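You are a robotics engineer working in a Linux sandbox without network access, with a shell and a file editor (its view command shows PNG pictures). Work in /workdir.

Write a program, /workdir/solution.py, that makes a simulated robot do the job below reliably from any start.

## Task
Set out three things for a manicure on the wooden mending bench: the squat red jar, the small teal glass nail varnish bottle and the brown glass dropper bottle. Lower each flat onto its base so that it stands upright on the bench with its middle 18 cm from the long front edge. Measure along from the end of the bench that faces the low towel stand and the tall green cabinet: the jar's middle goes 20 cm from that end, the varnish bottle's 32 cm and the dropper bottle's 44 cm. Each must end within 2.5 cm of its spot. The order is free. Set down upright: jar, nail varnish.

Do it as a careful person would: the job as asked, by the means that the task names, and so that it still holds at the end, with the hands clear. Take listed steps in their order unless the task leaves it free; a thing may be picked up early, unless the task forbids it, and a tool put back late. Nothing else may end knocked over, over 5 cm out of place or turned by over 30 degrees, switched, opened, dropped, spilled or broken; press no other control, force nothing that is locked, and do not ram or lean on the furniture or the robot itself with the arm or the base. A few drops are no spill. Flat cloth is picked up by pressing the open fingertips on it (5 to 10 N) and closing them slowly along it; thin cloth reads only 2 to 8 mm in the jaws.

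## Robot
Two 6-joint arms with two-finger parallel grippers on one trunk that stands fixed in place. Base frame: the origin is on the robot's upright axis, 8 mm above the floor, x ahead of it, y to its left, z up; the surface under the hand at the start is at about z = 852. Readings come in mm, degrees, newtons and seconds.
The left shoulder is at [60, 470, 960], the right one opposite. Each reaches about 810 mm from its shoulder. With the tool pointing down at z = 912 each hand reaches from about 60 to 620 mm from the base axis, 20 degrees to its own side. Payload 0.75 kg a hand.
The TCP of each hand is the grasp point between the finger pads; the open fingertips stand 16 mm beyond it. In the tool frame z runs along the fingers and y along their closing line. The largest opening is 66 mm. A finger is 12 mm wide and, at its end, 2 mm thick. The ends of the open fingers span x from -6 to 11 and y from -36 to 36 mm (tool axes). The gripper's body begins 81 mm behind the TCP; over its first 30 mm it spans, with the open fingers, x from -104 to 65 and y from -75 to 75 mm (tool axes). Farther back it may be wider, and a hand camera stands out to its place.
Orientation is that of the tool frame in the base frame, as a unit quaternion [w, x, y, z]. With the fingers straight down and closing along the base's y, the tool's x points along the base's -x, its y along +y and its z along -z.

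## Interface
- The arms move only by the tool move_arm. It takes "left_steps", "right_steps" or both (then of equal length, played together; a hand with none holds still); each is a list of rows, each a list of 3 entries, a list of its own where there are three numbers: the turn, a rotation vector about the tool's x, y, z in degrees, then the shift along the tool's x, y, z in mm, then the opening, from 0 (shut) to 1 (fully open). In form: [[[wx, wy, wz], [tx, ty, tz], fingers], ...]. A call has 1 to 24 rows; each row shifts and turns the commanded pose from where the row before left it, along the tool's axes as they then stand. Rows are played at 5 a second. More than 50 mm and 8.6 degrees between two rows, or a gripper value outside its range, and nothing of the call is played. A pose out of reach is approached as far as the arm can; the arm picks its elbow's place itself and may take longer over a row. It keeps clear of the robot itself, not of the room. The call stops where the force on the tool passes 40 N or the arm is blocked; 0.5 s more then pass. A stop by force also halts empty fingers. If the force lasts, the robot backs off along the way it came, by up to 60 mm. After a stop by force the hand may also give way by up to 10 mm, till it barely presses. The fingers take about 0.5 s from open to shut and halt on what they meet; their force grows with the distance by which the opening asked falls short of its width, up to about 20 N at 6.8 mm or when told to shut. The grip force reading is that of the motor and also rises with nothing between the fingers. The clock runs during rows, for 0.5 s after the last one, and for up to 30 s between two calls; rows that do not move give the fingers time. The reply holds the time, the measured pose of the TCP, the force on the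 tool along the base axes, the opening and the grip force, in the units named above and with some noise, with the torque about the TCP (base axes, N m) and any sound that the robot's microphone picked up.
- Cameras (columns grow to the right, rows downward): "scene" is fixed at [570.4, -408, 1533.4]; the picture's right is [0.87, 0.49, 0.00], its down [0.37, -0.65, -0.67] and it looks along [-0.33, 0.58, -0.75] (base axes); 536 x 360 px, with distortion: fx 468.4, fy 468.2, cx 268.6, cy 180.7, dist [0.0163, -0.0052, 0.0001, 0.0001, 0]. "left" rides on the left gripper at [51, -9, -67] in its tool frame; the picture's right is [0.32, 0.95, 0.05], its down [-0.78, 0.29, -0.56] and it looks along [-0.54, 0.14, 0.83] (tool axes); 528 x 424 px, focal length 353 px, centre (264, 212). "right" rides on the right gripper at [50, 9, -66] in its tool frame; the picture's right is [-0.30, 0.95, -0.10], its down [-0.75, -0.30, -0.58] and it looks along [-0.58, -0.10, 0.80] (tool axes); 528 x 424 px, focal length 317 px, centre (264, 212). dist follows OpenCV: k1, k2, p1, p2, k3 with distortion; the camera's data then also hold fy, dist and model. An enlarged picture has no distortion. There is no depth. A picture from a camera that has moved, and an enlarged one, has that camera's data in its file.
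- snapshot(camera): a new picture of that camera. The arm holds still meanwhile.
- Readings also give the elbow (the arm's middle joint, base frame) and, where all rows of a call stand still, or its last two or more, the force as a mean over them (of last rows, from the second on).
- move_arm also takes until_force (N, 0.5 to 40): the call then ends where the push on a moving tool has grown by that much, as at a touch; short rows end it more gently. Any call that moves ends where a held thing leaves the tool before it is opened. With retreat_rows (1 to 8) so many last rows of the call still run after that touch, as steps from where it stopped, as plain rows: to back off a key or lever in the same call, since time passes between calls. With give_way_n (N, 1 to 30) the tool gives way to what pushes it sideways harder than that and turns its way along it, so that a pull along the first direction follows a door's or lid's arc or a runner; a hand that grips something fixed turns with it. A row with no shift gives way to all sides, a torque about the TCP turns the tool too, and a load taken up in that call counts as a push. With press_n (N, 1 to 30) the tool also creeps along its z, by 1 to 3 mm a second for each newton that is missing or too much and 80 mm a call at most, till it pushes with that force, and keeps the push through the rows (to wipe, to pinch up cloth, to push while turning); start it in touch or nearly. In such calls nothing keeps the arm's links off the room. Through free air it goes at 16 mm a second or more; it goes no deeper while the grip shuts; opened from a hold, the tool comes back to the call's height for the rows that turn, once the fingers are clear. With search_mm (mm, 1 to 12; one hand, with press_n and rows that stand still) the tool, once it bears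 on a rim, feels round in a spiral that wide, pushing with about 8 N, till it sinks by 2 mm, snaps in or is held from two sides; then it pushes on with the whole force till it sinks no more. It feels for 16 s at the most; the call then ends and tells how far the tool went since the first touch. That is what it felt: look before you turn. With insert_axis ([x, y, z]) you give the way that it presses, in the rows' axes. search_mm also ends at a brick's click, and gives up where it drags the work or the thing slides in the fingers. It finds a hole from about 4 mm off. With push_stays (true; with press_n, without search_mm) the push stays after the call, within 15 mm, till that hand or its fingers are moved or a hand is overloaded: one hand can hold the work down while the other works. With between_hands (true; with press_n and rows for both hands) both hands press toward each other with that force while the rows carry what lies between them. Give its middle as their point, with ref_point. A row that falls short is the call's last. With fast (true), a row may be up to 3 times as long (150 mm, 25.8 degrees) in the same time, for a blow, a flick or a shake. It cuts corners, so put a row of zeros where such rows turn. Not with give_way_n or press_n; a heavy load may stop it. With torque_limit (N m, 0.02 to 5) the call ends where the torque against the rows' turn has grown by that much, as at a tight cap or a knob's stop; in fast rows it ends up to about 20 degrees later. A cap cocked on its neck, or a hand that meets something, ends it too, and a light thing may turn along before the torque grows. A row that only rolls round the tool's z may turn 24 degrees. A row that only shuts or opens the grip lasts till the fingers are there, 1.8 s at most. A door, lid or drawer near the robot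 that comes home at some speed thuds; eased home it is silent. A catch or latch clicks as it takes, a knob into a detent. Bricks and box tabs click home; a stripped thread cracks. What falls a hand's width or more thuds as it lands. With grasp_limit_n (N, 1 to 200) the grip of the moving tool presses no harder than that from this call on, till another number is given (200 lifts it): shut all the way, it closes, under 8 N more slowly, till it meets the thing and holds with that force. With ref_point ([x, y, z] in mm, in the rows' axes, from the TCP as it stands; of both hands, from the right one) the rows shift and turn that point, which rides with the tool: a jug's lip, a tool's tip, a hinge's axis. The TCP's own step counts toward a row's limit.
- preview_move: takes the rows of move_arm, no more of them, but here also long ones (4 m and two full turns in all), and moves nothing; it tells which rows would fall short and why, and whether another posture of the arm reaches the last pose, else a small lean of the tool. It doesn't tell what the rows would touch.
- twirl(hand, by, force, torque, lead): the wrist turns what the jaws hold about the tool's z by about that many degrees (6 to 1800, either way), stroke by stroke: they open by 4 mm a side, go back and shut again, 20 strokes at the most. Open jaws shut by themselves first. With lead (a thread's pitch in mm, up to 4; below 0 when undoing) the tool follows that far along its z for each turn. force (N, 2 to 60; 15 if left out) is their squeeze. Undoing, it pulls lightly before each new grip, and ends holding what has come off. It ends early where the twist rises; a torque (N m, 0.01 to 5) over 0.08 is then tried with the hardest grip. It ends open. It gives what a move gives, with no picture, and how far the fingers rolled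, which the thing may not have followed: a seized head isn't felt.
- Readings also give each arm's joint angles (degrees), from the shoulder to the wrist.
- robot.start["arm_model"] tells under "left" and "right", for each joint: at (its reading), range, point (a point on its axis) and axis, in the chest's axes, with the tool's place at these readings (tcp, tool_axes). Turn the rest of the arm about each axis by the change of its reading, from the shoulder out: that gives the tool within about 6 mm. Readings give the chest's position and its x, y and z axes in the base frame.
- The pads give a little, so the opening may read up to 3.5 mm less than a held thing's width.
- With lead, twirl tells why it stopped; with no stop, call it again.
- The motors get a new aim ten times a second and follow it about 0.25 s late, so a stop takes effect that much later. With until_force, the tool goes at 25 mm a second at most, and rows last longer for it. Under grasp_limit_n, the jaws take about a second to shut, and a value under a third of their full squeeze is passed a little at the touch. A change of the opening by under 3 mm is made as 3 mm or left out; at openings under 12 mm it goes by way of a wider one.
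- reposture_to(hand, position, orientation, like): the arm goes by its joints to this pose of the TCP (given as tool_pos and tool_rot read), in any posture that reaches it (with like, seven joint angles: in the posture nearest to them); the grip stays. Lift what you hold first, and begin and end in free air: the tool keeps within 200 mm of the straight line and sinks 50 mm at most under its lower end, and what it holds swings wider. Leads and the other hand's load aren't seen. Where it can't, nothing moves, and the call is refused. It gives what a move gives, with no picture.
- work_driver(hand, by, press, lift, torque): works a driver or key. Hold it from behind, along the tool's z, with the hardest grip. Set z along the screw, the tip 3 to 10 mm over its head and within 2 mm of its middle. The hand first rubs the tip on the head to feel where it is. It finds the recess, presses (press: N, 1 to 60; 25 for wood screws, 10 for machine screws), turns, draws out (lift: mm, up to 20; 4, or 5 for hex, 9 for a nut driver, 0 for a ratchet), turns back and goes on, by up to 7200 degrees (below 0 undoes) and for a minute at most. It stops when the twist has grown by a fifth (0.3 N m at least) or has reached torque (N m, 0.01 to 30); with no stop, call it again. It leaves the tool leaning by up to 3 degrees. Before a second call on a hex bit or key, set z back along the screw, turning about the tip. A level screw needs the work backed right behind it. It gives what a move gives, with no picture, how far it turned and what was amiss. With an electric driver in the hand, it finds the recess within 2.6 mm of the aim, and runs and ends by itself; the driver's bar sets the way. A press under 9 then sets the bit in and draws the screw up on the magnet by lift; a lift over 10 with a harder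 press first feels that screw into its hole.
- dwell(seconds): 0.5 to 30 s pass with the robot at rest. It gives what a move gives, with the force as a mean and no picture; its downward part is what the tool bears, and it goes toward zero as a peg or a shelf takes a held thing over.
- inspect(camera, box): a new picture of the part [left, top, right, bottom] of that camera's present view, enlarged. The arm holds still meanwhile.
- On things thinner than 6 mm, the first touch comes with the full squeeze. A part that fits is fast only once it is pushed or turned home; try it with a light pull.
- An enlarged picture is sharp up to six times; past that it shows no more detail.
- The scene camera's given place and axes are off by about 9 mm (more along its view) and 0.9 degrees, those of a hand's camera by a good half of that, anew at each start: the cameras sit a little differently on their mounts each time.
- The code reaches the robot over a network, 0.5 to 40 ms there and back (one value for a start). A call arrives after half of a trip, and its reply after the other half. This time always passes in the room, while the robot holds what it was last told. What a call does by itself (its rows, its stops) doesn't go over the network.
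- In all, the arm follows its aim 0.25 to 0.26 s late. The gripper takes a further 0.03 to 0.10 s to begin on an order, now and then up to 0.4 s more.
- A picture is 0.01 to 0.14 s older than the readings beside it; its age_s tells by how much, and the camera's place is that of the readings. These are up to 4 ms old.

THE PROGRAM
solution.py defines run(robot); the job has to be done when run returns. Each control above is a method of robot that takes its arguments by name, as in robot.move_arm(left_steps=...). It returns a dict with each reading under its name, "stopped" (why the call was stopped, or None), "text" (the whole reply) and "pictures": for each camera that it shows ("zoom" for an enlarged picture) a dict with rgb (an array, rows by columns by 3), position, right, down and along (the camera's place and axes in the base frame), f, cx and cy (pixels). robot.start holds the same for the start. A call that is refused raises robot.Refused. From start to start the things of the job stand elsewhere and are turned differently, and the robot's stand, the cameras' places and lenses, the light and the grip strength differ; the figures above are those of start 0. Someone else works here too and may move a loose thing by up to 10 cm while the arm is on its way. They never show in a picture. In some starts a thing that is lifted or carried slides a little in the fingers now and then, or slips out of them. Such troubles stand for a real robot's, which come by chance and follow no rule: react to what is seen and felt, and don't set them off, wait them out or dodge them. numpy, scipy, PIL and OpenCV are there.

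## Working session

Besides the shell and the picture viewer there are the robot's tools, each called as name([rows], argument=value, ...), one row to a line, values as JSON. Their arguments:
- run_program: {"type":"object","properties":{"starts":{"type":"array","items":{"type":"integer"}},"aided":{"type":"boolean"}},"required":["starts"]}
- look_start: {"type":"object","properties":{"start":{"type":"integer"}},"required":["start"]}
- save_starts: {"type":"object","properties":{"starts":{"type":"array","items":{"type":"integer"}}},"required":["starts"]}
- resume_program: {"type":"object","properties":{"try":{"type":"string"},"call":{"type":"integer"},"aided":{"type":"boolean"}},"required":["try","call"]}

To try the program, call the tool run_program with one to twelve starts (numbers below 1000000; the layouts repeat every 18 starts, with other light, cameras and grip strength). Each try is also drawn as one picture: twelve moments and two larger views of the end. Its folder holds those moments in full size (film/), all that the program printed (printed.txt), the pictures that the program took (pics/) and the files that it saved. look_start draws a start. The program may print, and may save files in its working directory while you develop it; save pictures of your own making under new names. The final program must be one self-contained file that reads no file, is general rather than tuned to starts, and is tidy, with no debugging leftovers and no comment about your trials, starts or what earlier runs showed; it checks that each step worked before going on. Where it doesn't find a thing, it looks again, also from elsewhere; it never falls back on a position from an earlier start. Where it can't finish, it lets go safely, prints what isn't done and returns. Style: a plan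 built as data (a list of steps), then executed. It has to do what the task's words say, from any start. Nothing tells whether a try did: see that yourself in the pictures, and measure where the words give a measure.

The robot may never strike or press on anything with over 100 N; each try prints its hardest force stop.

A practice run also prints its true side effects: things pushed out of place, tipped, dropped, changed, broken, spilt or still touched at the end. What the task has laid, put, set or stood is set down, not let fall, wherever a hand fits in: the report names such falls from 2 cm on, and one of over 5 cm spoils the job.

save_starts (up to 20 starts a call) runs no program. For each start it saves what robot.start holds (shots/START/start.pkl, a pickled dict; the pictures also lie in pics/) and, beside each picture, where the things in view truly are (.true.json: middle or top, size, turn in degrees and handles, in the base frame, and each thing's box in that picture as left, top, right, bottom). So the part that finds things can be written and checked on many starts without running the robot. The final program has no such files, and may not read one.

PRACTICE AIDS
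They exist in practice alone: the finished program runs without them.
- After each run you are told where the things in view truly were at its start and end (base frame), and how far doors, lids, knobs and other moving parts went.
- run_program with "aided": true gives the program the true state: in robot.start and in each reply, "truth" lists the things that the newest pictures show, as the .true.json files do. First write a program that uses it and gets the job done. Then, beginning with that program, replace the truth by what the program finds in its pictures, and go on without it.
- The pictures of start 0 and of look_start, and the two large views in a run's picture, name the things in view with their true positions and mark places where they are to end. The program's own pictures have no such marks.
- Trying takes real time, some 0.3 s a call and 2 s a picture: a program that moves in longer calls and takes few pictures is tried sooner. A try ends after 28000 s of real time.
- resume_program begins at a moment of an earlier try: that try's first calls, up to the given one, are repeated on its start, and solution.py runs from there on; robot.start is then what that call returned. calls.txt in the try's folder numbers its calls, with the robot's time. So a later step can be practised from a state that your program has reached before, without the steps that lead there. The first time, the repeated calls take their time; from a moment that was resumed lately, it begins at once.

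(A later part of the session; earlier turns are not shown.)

```bash
cd /workdir && cat src/d_plan.py src/e_job.py
```

```text
# ---------------------------------------------------------------- the plan

HOVER = 165        # the hand comes and goes at this height, above the tallest thing
LOWEST = 22        # with the tool this high, the fingertips just clear the bench
LIFT = 15          # things are carried low, and round one another
NEAR_ENOUGH = 12   # a thing that is seen this close to its spot is well within the tolerance
PICK_UP = ("grip", "lift")
PUT_DOWN = ("lower", "let_go", "rest")


@dataclass
class Step:
    action: str                 # a method of Job
    hand: str
    thing: Thing
    axes: np.ndarray            # that the tool is to have
    place: np.ndarray = None    # that the thing is bound for


def transfer(hand, thing, axes, end_axes, route):
    """The steps that take a thing, carry it along a route of places and put it down."""
    return [Step("approach", hand, thing, axes),
            *(Step(action, hand, thing, end_axes, route[0]) for action in PICK_UP),
            *(Step("carry", hand, thing, end_axes, place) for place in route),
            *(Step(action, hand, thing, end_axes, route[-1]) for action in PUT_DOWN)]


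def spot(thing):
    return np.array([DEPTH, thing.along], float)


def in_place(thing, place):
    return len(place) == 2 and length(place - spot(thing)) < NEAR_ENOUGH


def raised(tool, height):
    """The tool drawn back along its fingers till it is at least this high."""
    return backed(tool, max(height - tool[2, 3], 0) / -tool[2, 2])


def gripping(world, thing, place, axes):
    """The tool's pose with the thing between the middles of its pads."""
    frame = resting(thing, place) @ world.stretch(thing)
    tool = pose(carried(frame, UP * thing.grip * thing.height) - 2 * axes[:, 0], axes)
    return raised(tool, LOWEST)


def hovering(tool):
    return raised(tool, HOVER)


def way_strain(arm, tool, shifts):
    """The strain on the way in to a pose of the tool, for each of these level shifts of it."""
    shifts = np.pad(shifts, ((0, 0), (0, 1)))
    return np.maximum(*(arm.strain(end[:3, 3] + shifts, tool[:3, :3])
                        for end in (tool, hovering(tool))))


def gripper_points(opening):
    """Corners of the fingers and the gripper's body, all along their way in (tool frame)."""
    depths = np.linspace(-81, 16, 12)
    slices = [(-half, half, opening / 2 + np.interp(z, (-55, -30, 16), (27, 21, 3)), z)
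              for z, half in zip(depths, np.interp(depths, (-55, 16), (25, 8)))]
    slices += [(-35, 35, 75, -81), (-35, 35, 75, -111), (-104, 0, 25, -81),
               (40, 72, 26, -60), (40, 72, 26, -111)]
    return np.array([(x, y, z - back) for rear, front, side, z in slices for x in (rear, front)
                     for y in (-side, side) for back in range(0, 160, 20)])


def crowding(clearance):
    """Cost of coming this close to another thing."""
    return np.where(clearance > 0, 14 * ramp(clearance, 32, 0) ** 2, np.inf)


class Planner:
    """Chooses the order, the hands, their lean and the ways; hands a thing on where need be."""

    MOVE_COST = 8
    # Places where a way may bend, or a thing be left for the other hand.
    STOPS = np.mgrid[60:300:25, 70:800:35].reshape(2, -1).T.astype(float)

    def __init__(self, world, arms, failed):
        self.world, self.arms, self.failed = world, arms, failed
        self.onward = {thing: self.onward_costs(thing) for thing in world.places}

    def distrust(self, hand, thing, axes):
        """Cost for each failed step with a grip much like this one."""
        return 2 * sum(step.hand == hand and step.thing is thing and np.sum(step.axes * axes) > 2.8
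                       for step in self.failed)

    def clearance(self, thing, tool, hold, places):
        """Map of how far the tool and its load keep from the other things, shifted to each cell."""
        load = [turn(UP * angle) @ [thing.radius - 4, 0, z]
                for angle in range(0, 360, 30) for z in (0, thing.height)]
        points = carried(tool, np.vstack([gripper_points(thing.opening), carried(hold, load)]))
        free = np.ones(MAP, np.uint8)
        for other in (other for other in places if other is not thing):
            frame = resting(other, places[other]) @ self.world.stretch(other)
            for part in other.parts:
                heights, radii = np.transpose(part.profile)
                ends = carried(frame, UP * heights[[0, -1], None])
                top = ends[:, 2].max() + radii.max() * length(frame[2, :2])
                hits = (ends[:, None] - points[points[:, 2] < top + 12]).reshape(-1, 3)
                hull = cv2.convexHull(np.round(hits[:, 1::-1] / CELL).astype(np.int32))
                cv2.fillConvexPoly(free, hull, 0)
                cv2.polylines(free, [hull], True, 0, int(2 * radii.max() / CELL))
        return np.minimum(cv2.distanceTransform(free, cv2.DIST_L2, 5), 100) * CELL

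    def gap(self, thing, tool, hold, places):
        """How far the tool and its load are from the other things."""
        cell = np.array(MAP) // 2
        return self.clearance(thing, shifted(tool, [*-cell * CELL, 0]), hold, places)[tuple(cell)]

    def options(self, thing, start, places, stops):
        """For each grip that can take the thing at start: the cost of ending at each stop, and a
        function for the cost of the straight ways from a place to the stops."""
        clutter = 3 * ramp(self.world.bare_wood - thing.radius, 25, -10) ** 2
        ends = np.vstack([start, stops])
        for hand, lean, heading in itertools.product(HANDS, range(0, 49, 12), range(-120, 121, 15)):
            tool = gripping(self.world, thing, (0, 0), tool_axes(heading, lean))
            costs = way_strain(self.arms[hand], tool, ends) + (lean / 40) ** 2 + 4 * (lean > 40)
            costs += self.distrust(hand, thing, tool[:3, :3]) / 2
            if np.isinf(costs[0]):
                continue
            clearance = self.clearance(thing, tool, np.linalg.inv(tool), places)

            def hazard(points, clearance=clearance):
                cells = points[..., ::-1] / CELL
                return crowding(sampled(clearance, cells)) + sampled(clutter, cells)

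            def ways(place, hazard=hazard):
                risk = hazard(np.linspace(place, stops, 30)).mean(axis=0)
                return (0.25 + risk) * (length(stops - place) + 1) / 50

            costs += hazard(ends[None])[0]
            if np.isfinite(costs[0]):
                yield hand, tool[:3, :3], costs[0] + costs[1:], ways

    def moves(self, thing, places):
        """The cheapest move to the thing's spot, and that to a stop on the way: (cost, steps)."""
        start, goal = places[thing], spot(thing)
        stops = np.vstack([goal, self.STOPS])
        direct, halfway = [], []
        for hand, axes, costs, ways in self.options(thing, start, places, stops):
            outward = ways(start)
            totals = np.where(np.isfinite(costs), costs[0] + outward + ways(goal), np.inf)
            totals[1:] += 0.2
            best = totals.argmin()
            route = [stops[best], goal] if best else [goal]
            direct.append((totals[best], hand, axes, route))
            totals = (costs + outward)[1:] + self.onward[thing]
            totals[np.minimum(length(self.STOPS - start), length(self.STOPS - goal)) < 50] = np.inf
            best = totals.argmin()
            halfway.append((totals[best], hand, axes, [self.STOPS[best]]))
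        for choices in filter(None, (direct, halfway)):
            cost, hand, axes, route = min(choices, key=lambda choice: choice[0])
            if np.isfinite(cost):
                yield cost, transfer(hand, thing, axes, axes, route)

    def onward_costs(self, thing):
        """Cost of bringing the thing from each stop to its spot, with the others on theirs."""
        options = self.options(thing, spot(thing), {t: spot(t) for t in THINGS}, self.STOPS)
        return np.min([np.full(len(self.STOPS), 100.0),
                       *(costs + ways(spot(thing)) for _, _, costs, ways in options)], axis=0)

    def arrange(self, places):
        """Steps that bring the standing things to their spots, or as many of them as can be."""
        def to_move(places):
            return [t for t, place in places.items() if len(place) == 2 and not in_place(t, place)]

        queue, opened = [(0.0, places, [])], []
        while queue and to_move(queue[0][1]) and len(opened) < 50:
            opened.append(queue.pop(0))
            spent, places, steps = opened[-1]
            for thing in to_move(places):
                for cost, more in self.moves(thing, places):
                    after = {**places, thing: more[-1].place}
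                    queue.append((spent + cost + self.MOVE_COST, after, steps + more))
            queue.sort(key=lambda state: state[0] + 2 * self.MOVE_COST * len(to_move(state[1])))
        return min(opened + queue, key=lambda state: (len(to_move(state[1])), state[0]))[2]

    def turnings(self, thing, places, choices):
        """Steps for each choice of (hand, axes, end axes, end place) that works, the best first."""
        found = []
        for hand, axes, end_axes, end in choices:
            first = gripping(self.world, thing, places[thing], axes)
            last = gripping(self.world, thing, end, end_axes)
            tools = [first, *stages(pose([*first[:2, 3], last[2, 3]], axes), last, 30, 15)]
            cost = np.max([self.arms[hand].strain(tool[None, :3, 3], tool[:3, :3])
                           for tool in (hovering(first), *tools, hovering(last))])
            if np.isfinite(cost):
                hold = np.linalg.inv(first) @ resting(thing, places[thing])
                cost += max(crowding(self.gap(thing, tool, hold, places)) for tool in tools)
                cost += self.distrust(hand, thing, axes) + len(tools) / 5
                found.append((cost, transfer(hand, thing, axes, end_axes, [end])))
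        return [steps for cost, steps in sorted(found, key=lambda f: f[0]) if np.isfinite(cost)]

    def nearer(self, hand, place):
        """A place, and others on the bench that are nearer to that hand's shoulder."""
        way = self.arms[hand].shoulder()[:2] - place[:2]
        return [np.maximum(place[:2] + step * way / length(way), 80) for step in (0, 70, 140)]

    def stand_up(self, thing, places):
        """Steps that right a lying thing by a quarter turn of the tool, if there are any."""
        start, choices = places[thing], []
        for hand, lean, veer in itertools.product(HANDS, (-40, -28, 44), range(-120, 121, 30)):
            heading = start[2] + 180 * (lean > 0)
            axes = tool_axes(heading, lean), tool_axes(heading + veer, lean - 90 * np.sign(lean))
            choices += [(hand, *axes, end) for end in self.nearer(hand, start)]
        return next(iter(self.turnings(thing, places, choices)), [])

    def turn_and_stand_up(self, thing, places):
        """Steps that first lay a lying thing nearer and another way round, and then right it."""
        start, choices = places[thing], []
        for hand, heading, lean, veer in itertools.product(
                HANDS, (start[2], start[2] + 180), (0, 22, 44), range(-150, 151, 30)):
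            axes = tool_axes(heading, lean), tool_axes(heading + veer, lean)
            choices += [(hand, *axes, np.r_[end, start[2] + veer])
                        for end in self.nearer(hand, start)]
        for steps in self.turnings(thing, places, choices)[:40]:
            more = self.stand_up(thing, {**places, thing: steps[-1].place})
            if more:
                return steps + more
        return []

    def plan(self):
        """The steps to take next: right what lies, or else arrange what stands."""
        places = {thing: self.world.place(thing) for thing in self.world.places}
        for thing in (thing for thing in places if len(places[thing]) == 3):
            steps = self.stand_up(thing, places) or self.turn_and_stand_up(thing, places)
            if steps:
                return steps
        return self.arrange(places)


# ---------------------------------------------------------------- doing it

SHUT = 4       # under this opening the jaws are empty
ROUNDS = 16    # of planning, doing and looking, at the most
# Poses from which the hands look over the bench: position in the base frame, heading and lean.
REST = {"left": ((370, 430, 1180), -90, 0), "right": ((370, -420, 1180), 92, 0)}
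READY = {"left": ((370, 430, 1180), -35, 0), "right": ((370, -420, 1180), 35, 0)}
VIEWPOINTS = {
    "left": [((280, 160, 1160), -10, -6), ((370, 220, 1160), -90, -3)],
    "right": [((380, -200, 1150), -80, -12), ((270, -170, 1160), 5, -6),
              ((320, -280, 1150), 55, -12), ((400, -280, 1170), 95, 0)],
}
MORE_VIEWPOINTS = {
    "left": [((260, 70, 1110), -20, 0), ((300, 330, 1130), -10, -10), ((420, 250, 1100), -100, 10)],
    "right": [((460, -330, 1110), -50, -5), ((260, -80, 1110), 10, 0), ((440, -280, 1100), 100, 5)],
}


@dataclass
class Grasp:
    """A thing in the jaws, and its frame in the tool's."""
    arm: Arm
    thing: Thing
    heading: np.ndarray    # with which it is to lie; empty if it is to stand
    frame: np.ndarray      # as it is now
    taken: np.ndarray      # as it was gripped
    marks: tuple = None    # what the hand's camera saw of it last

    def place(self):
        middle = carried(self.arm.pose() @ self.frame, UP * self.thing.height / 2)
        return np.r_[middle[:2], self.heading]

    def over(self, place, height):
        """The tool's pose with the thing over a place. If the thing has pivoted in the jaws, most
        of that is undone, as far as the arm can do it."""
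        frame = shifted(resting(self.thing, place), UP * height)
        pivot = difference(self.taken, self.frame)[3:]
        for share in (0.75, 0.5, 0.25, 0):
            hold = pose(self.frame[:3, 3], turn(share * pivot) @ self.taken[:3, :3])
            tool = frame @ np.linalg.inv(hold)
            if np.isfinite(way_strain(self.arm, tool, np.zeros((1, 2)))):
                break
        return tool

    def feel(self):
        """The jaws have to stand as wide as the thing is."""
        if not self.thing.widths[0] < self.arm.opening < self.thing.widths[1]:
            raise Mishap(f"the {self.thing.name} is not in the jaws")

    def see(self, world, view):
        """Follow a slide in the jaws, as the change since the hand's last picture."""
        eye, stretch = world.mount(view), world.stretch(self.thing)
        if self.marks:
            points, gradients = self.marks
            slide = find_slide(view, eye, carried(self.frame @ stretch, points), gradients)
            if slide is None:
                raise Mishap(f"the {self.thing.name} does not sit in the jaws as it did")
            self.frame = slide @ self.frame
        self.marks = surface_marks(view, eye, self.thing, self.frame @ stretch)
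        slid = difference(np.eye(4), self.frame @ np.linalg.inv(self.taken))
        if length(slid[:3]) > 7 or length(slid[3:]) > 9:
            raise Mishap(f"the {self.thing.name} has slid in the jaws")


class Job:
    """Carries out the steps of a plan; each raises Mishap unless it has worked."""

    def __init__(self, robot):
        self.robot, self.world = robot, World()
        self.arms = {hand: Arm(robot, self.world, hand) for hand in HANDS}
        self.bench_found = False
        self.grasp, self.failed = None, []

    def attempt(self, action, *arguments):
        """Run an action and tell whether it has worked."""
        try:
            action(*arguments)
        except (Mishap, self.robot.Refused) as mishap:
            print(f"{action.__name__}: {mishap}")
            return False
        return True

    def scene(self):
        return View("scene", self.robot.snapshot(camera="scene")["pictures"]["scene"])

    def look_around(self, viewpoints):
        views = []
        for hand, arm in self.arms.items():
            for viewpoint in [*viewpoints[hand], REST[hand]]:
                self.attempt(arm.swing, *viewpoint)
                views.append(arm.look())
        return views + [self.scene()]

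    def survey(self):
        """Find the bench and the things afresh, from further viewpoints if need be."""
        world, views = self.world, []
        world.places = {}
        for hand, arm in self.arms.items():
            self.attempt(arm.swing, *REST[hand])
        for viewpoints in (VIEWPOINTS, MORE_VIEWPOINTS):
            views += self.look_around(viewpoints)
            if not self.bench_found:
                for hand in HANDS:
                    world.trace_fingers([view for view in views if view.camera == hand])
            for view in views:
                world.admit(view)
            self.bench_found |= world.find_bench(views, self.bench_found)
            missing = [thing for thing in THINGS if thing not in world.places]
            if self.bench_found and all([world.find_thing(thing, views) for thing in missing]):
                break
        world.refine()
        world.map_bare_wood([view for view in views if view.tool is not None])
        for view in views:
            view.drop_picture()

    def check(self, view):
        """Take in a new picture; gives the things that it shows, which must not have moved."""
        world, grasp = self.world, self.grasp
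        for arm in (arm for hand, arm in self.arms.items() if hand != view.camera):
            view.blank_out(world.eye(view), arm.links(), 45)
        world.admit(view)
        if grasp:
            if view.camera == grasp.arm.hand:
                grasp.see(world, view)
            cover = world.cover(view, grasp.thing, grasp.arm.pose() @ grasp.frame)
            view.seen *= 1 - grown(cover, 8)
        moves = {thing: world.follow(view, thing) for thing in world.places}
        view.drop_picture()
        world.refine()
        for thing, distance in moves.items():
            if distance is not None and distance > 12:
                raise Mishap(f"the {thing.name} is not where it was")
        return [thing for thing, distance in moves.items() if distance is not None]

    def check_way(self, arm):
        """Look over the things with the cameras that are not busy."""
        self.check(self.scene())
        for other in self.arms.values():
            if other is not arm:
                self.check(other.look())

    def approach(self, arm, step):
        """Come in along the fingers, looking and correcting on the way."""
        thing = step.thing

        def aim():
            return gripping(self.world, thing, self.world.place(thing), step.axes)

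        arm.swing(*READY[arm.hand])
        arm.set_jaws(thing.opening)
        arm.move(hovering(aim()), stroke=110, pace=25)
        for distance in (length(arm.pose()[:3, 3] - aim()[:3, 3]), 80, 48, 24, 0):
            arm.move(backed(aim(), distance))
            if thing not in self.check(arm.look()) and distance == 48:
                raise Mishap(f"the {thing.name} is not seen from close by")
            arm.align(backed(aim(), distance), (4, 1.5, 3.5) if distance < 80 else 8)

    def grip(self, arm, step):
        """Shut the jaws. The thing's frame is spun to give the tool the step's axes later."""
        arm.set_jaws(0)
        frame = np.linalg.inv(arm.pose()) @ resting(step.thing, self.world.place(step.thing))
        x, y, _ = resting(step.thing, step.place)[:3, :3].T @ step.axes @ frame[:3, 0]
        frame = frame @ pose(0, turn(-UP * np.degrees(np.arctan2(y, x))))
        grasp = Grasp(arm, step.thing, step.place[2:], frame, frame)
        grasp.feel()
        self.grasp = grasp
        del self.world.places[step.thing]
        self.check(arm.look())

    def lift(self, arm, step):
        """Raise the thing just clear of the bench."""
        tool = arm.pose()
        tool[2, 3] = self.grasp.over(step.place, LIFT)[2, 3]
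        arm.move(tool, pace=6)
        self.grasp.feel()
        self.check_way(arm)

    def carry(self, arm, step):
        """Go in short legs, and after each feel and see how the thing sits in the jaws."""
        self.check(arm.look())
        end = self.grasp.over(step.place, LIFT)
        turning = length(difference(arm.pose(), end)[3:]) > 45
        height = LIFT + 10 if turning else LIFT
        for remaining in range(len(stages(arm.pose(), end, 80, 30)), 0, -1):
            way = difference(arm.pose(), self.grasp.over(step.place, height))
            way[[0, 1, 3, 4, 5]] /= remaining
            arm.move(nudged(arm.pose(), way), pace=10)
            self.grasp.feel()
            self.check(arm.look())

    def lower(self, arm, step):
        """Lower what is held till the bench bears it, and ease the push off again."""
        arm.move(self.grasp.over(step.place, LIFT - 3), pace=4)
        arm.move(shifted(arm.pose(), -6 * UP), pace=4)    # takes up the joints' lag downward
        heights = [arm.tool[2, 3]]
        while len(heights) < 4 or heights[-4] - heights[-1] > 2.5:
            if len(heights) > 18:
                raise Mishap("the bench is not felt")
            arm.play([shifted(arm.command, -2.5 * UP)])
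            heights.append(arm.tool[2, 3])
        arm.play([shifted(arm.command, 6 * UP)])
        self.grasp.feel()
        self.world.settle(step.thing, self.grasp.place())

    def let_go(self, arm, step):
        """Open the jaws, draw back along the fingers and see that the thing has stayed."""
        self.grasp = None
        if arm.opening > SHUT:    # else the thing may stand beside them, and opening would tip it
            arm.set_jaws(step.thing.opening)
        arm.move(hovering(arm.pose()), stroke=30)
        self.check(arm.look())

    def rest(self, arm, _step):
        """Take the hand away from the things."""
        position, heading, lean = READY[arm.hand]
        way = difference(arm.pose(), self.world.base() @ pose(position, tool_axes(heading, lean)))
        arm.move(nudged(arm.pose(), way / 2), stroke=110, pace=25)
        arm.swing(*REST[arm.hand])
        arm.set_jaws(FULL_OPENING)

    def give_up(self, arm, step):
        """Put down what is held, right where it is, and draw the hand clear."""
        if self.grasp and arm.opening > SHUT:
            self.attempt(self.lower, arm, replace(step, place=self.grasp.place()))
        for action in (self.let_go, self.rest):
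            if not self.attempt(action, arm, step):
                self.attempt(action, arm, step)

    def execute(self, plan):
        """Go through the steps, as far as they work."""
        for step in plan:
            arm = self.arms[step.hand]
            if not self.attempt(getattr(self, step.action), arm, step):
                self.failed.append(step)
                self.give_up(arm, step)
                return


def run(robot):
    """Look, plan and do, till a last look shows everything on its spot."""
    job = Job(robot)
    job.survey()
    for _ in range(ROUNDS):
        plan = Planner(job.world, job.arms, job.failed).plan()
        if not plan:
            break
        job.execute(plan)
        job.survey()
    for thing in THINGS:
        if thing not in job.world.places:
            print(f"Not done: the {thing.name} is not found standing on the bench.")
        elif not in_place(thing, job.world.place(thing)):
            print(f"Not done: the {thing.name} does not stand on its spot.")
```

```bash
cd /workdir && ls; d=$(ls -d */024_start1014 2>/dev/null || find . -name 024_start1014 -maxdepth 3); echo $d; cat $d/printed.txt | cut -c1-200 | grep -v "^ " | tail -80; cat ch.py | head -40
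```

```text
__pycache__
all.pkl
ana.py
build.sh
ch.py
dev.py
e1.pkl
e2.pkl
ed.py
ends.py
ends.txt
ev.pkl
ev2.pkl
explib.py
f2.py
f3.py
f4.py
final_v1.py
fing.py
fo.py
fr.py
h2.py
h3.py
h4.py
h5.py
h6.py
h7.py
held.py
inject.py
lag.py
lag2.py
moves.py
o1
o2
off.py
out.txt
p1.py
p2.py
p3.py
p4.py
p5.py
p6.py
p7.py
ph.py
pics
pl.py
pl2.py
pl3.py
pl4.py
replay.py
res.py
rs.py
runs
shots
solution.py
sp.py
src
src_old
src_v10
src_v9
start0
sv.py
sv2.py
t1.py
t2.py
t3.py
t4.py
t5.py
t6.py
t7.py
t8.py
tr.py
truth.py
vp.py
runs/024_start1014
carry: the dropper bottle has slid in the jaws
carry: the dropper bottle has slid in the jaws
lift: stopped in row 5 (left hand): the held thing left the tool; the commanded pose is now the measured one
let_go: stopped in row 1 (left hand): the held thing left the tool; the commanded pose is now the measured one
calls 448 cpu 145
# changes in the true poses
import sys,ana,numpy as np,truth as TR
d=sys.argv[1];st=int(d.split('start')[1]);P={}
for i,(name,kw,r,w) in enumerate(ana.rec(d)):
    if isinstance(r,dict):
        for t in r.get('truth',[]):
            if t['name']==TR.NAMES[sys.argv[2]]:
                p=np.r_[ana.inb(st,[*t['centre'][:2],t['foot_top_z'][0]]),t['tilt']]
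                if abs(p-P.get(0,0)).max()>2.5: print(i,w.split('>')[0][:4],*p.round().astype(int),end='; ');P[0]=p
print()
```

```bash
cd /workdir && for t in jar varnish dropper; do echo $t; python ch.py 024_start1014 $t; done; ls runs/024_start1014 runs/024_start1014/film | head -40; sed -n 362,385p runs/024_start1014/calls.txt | cut -c1-220
```

```text
jar
0  218 480 0 0; 206 lift 220 480 8 0; 210 carr 228 454 8 1; 211 carr 236 427 8 3; 214 carr 227 391 8 3; 215 carr 219 353 8 2; 217 carr 210 316 8 2; 218 carr 200 280 8 3; 220 carr 190 244 6 3; 221 carr 183 204 8 3; 223 lowe 182 203 2 2; 224 lowe 183 204 0 2; 
varnish
0  113 593 0 0; 304 lift 120 583 -2 14; 306 give 120 591 0 0; 351 lift 119 592 12 1; 355 carr 112 557 12 1; 356 carr 106 524 12 1; 358 carr 100 490 12 1; 359 carr 95 456 14 1; 361 carr 91 420 12 1; 362 carr 84 385 14 0; 364 lowe 86 386 10 0; 365 lowe 86 384 4 0; 366 lowe 86 384 0 0; 369 lowe 87 383 0 3; 371 let_ 87 384 0 0; 401 lift 87 384 16 1; 405 carr 110 369 16 0; 406 carr 135 352 16 1; 408 carr 157 336 16 1; 409 carr 182 322 16 1; 412 lowe 183 324 8 1; 413 lowe 182 322 6 0; 414 lowe 182 323 2 0; 416 lowe 183 324 0 0; 
dropper
0  162 276 0 0; 41 give 162 278 14 2; 42 give 162 279 8 2; 43 give 162 279 6 2; 44 give 163 279 2 2; 46 give 163 280 0 2; 101 give 164 281 14 0; 102 give 164 281 8 0; 103 give 164 281 4 0; 105 give 164 281 0 0; 158 lift 165 281 16 1; 162 carr 144 307 16 0; 163 carr 124 333 16 0; 165 carr 104 358 14 0; 166 carr 84 383 16 0; 168 lowe 83 385 12 0; 169 lowe 83 384 6 1; 170 lowe 82 385 2 1; 172 lowe 82 385 0 0; 259 lift 84 385 14 0; 263 carr 110 401 12 0; 264 carr 133 412 14 0; 266 carr 158 424 14 1; 267 carr 182 439 12 1; 270 lowe 182 440 4 0; 272 lowe 182 440 0 0; 
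runs/024_start1014:
calls.txt
film
film.png
pics
printed.txt
rec.pkl
solution.py

runs/024_start1014/film:
00_0s.png
01_49s.png
02_66s.png
03_99s.png
04_139s.png
05_187s.png
06_226s.png
07_298s.png
08_364s.png
09_466s.png
10_528s.png
11_575s.png
362 479.5 s move_arm
363 479.6 s snapshot
364 481.2 s move_arm
365 482.4 s move_arm
366 483.1 s move_arm
367 483.9 s move_arm
368 484.6 s move_arm
369 485.4 s move_arm
370 486.1 s move_arm
371 488.9 s move_arm
372 490.7 s move_arm
373 492.1 s move_arm
374 493.4 s move_arm
375 494.8 s move_arm
376 496.1 s move_arm
377 496.2 s snapshot
378 498.5 s move_arm
379 500.1 s move_arm
380 501.6 s move_arm
381 503.2 s reposture_to
382 505.0 s move_arm
383 506.5 s reposture_to
384 508.2 s move_arm
385 509.8 s move_arm
```

```bash
cd /workdir && cat ana.py | head -60; cat held.py | head -40; cat replay.py | head -60; cat src/z_dev.py
```

```text
import sys,pickle,glob,numpy as np,truth as TR
np.set_printoptions(precision=1,suppress=True,linewidth=190)
def rec(d): return pickle.load(open(f'/workdir/runs/{d}/rec.pkl','rb'))
def inb(st,p):
    c,yaw,z=TR.bench(st);u,n=TR.axes(yaw);d=np.array(p[:2])-c;return np.array([d@n,d@u,p[2]-z])
def trace(d,a=0,b=9999):
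    st=int(d.split('start')[1]);L=rec(d)
    for i,(name,kw,r,where) in enumerate(L):
        if not a<=i<b: continue
        if isinstance(r,str): print(i,name,where,'REFUSED',r);continue
        if name=='snapshot':
            print(i,'snap',kw['camera'],' '.join(f"{t['name'][:4]}{inb(st,[*t['centre'][:2],t['foot_top_z'][0]]).round()}t{t.get('tilt')}" for t in r.get('truth',[]) if t['name'] in TR.NAMES.values()))
        elif name!='start':
            h=kw.get('hand') or ('left' if 'left_steps' in kw else 'right')
            extra=[l for l in r['text'].split('\n') if l and not l.startswith(('left_','right_','chest','time')) and 'joints allow' not in l]
            print(i,where,h[0],inb(st,r[h+'_tool_pos']),'q',np.array(r[h+'_joint angles'])[[0,1,3,4,5,6]],'fz',r[h+'_contact_force'][2],'w',r[h+'_gripper_width'],r['stopped'] or '',*[e[:90] for e in extra])
if __name__=='__main__': trace(sys.argv[1],*map(int,sys.argv[2:]))
from replay import *
ims=[]
for d in sys.argv[1:]:
    L=ana.rec(d);g={}
    for i,(name,kw,r,w) in enumerate(L):
        if name=='move_arm': h=list(kw)[0][:-6];g[h]=kw[h+'_steps'][-1][2]
        if name=='snapshot' and g.get(kw['camera'])==0:
            im=cv2.imdecode(r['pictures'][kw['camera']]['rgb'],1);cv2.putText(im,d[9:]+':'+str(i),(5,35),0,1.2,(255,255,0),2);ims.append(im)
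montage(ims,8,'pics/a.png',.45)
"""replay a recorded try through its own solution.py (or the present sources); the calls must come in the same order"""
import sys,types,cv2,numpy as np,ana,glob,truth as TR
from dev import montage
class End(BaseException): pass
class Fake:
    class Refused(Exception): pass
    def __init__(s,d,stop=10**9): s.L=ana.rec(d);s.i=0;s.start=s.un(s.L[0][2]);s.stop=stop
    def un(s,r):
        r=dict(r)
        if r.get('pictures'): r['pictures']={c:{**p,'rgb':cv2.imdecode(p['rgb'],1)} for c,p in r['pictures'].items()}
        return r
    def __getattr__(s,name):
        def call(**kw):
            s.i+=1
            if s.i>=min(len(s.L),s.stop) or s.L[s.i][0]!=name: raise End(s.i)
            return s.un(s.L[s.i][2])
        return call
def module(d=None):
    src=open(f'/workdir/runs/{d}/solution.py').read().split('# ---- development')[0] if d else ''.join(open(f).read() for f in sorted(glob.glob('/workdir/src/[a-e]_*.py')))
    m=types.ModuleType('sol');sys.modules['sol']=m;exec(src,m.__dict__);return m
def go(d,m,stop=10**9):
    rob=Fake(d,stop);J=[];V=[];i0=m.Job.__init__;v0=m.View.__init__;m.rob=rob
    def init(s,r): i0(s,r);J.append(s)
    def vinit(s,*a): v0(s,*a);s.i=rob.i;V.append(s)
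    m.Job.__init__=init;m.View.__init__=vinit
    try: m.run(rob)
    except End as e: print('ended at',e)
    return J[0],V
def draw(v,outs):
    im=np.clip(v.rgb*(0.6+.4*v.seen[...,None]),0,255).astype(np.uint8).copy()
    for o in outs:
        if o.view is v:
            for u in o.pixels: cv2.circle(im,(int(round(u[0])),int(round(u[1]))),1,{'j':(0,255,0),'n':(255,0,255),'d':(0,255,255),'b':(0,0,255)}[getattr(o.body,'name','b')[0]],-1)
    cv2.putText(im,str(v.i),(5,25),0,.8,(255,255,0),2);return im


# ---- development wrapper
import pickle, sys, time, traceback
_run = run
class _Rec:
    def __init__(s, robot):
        s.r = robot; s.start = robot.start; s.Refused = robot.Refused; s.log = [('start', {}, s.pack(robot.start), '')]
    def pack(s, r):
        r = dict(r)
        if r.get('pictures'): r['pictures'] = {c: {**p, 'rgb': cv2.imencode('.png', np.asarray(p['rgb']))[1]} for c, p in r['pictures'].items()}
        return r
    def __getattr__(s, name):
        def call(**kw):
            where = '>'.join(f.name for f in traceback.extract_stack()[:-1] if f.name in dir(Job) + dir(Arm) and f.name not in ('execute', 'play', 'attempt'))
            try: r = getattr(s.r, name)(**kw)
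            except s.Refused as e:
                s.log.append((name, kw, str(e), where)); raise
            s.log.append((name, kw, s.pack(r), where)); return r
        return call
def run(robot):
    rec = _Rec(robot); t0 = time.process_time()
    try: _run(rec)
    except Exception: print(traceback.format_exc()[-700:])
    pickle.dump(rec.log, open('rec.pkl', 'wb')); print('calls', len(rec.log), 'cpu', round(time.process_time() - t0))
```

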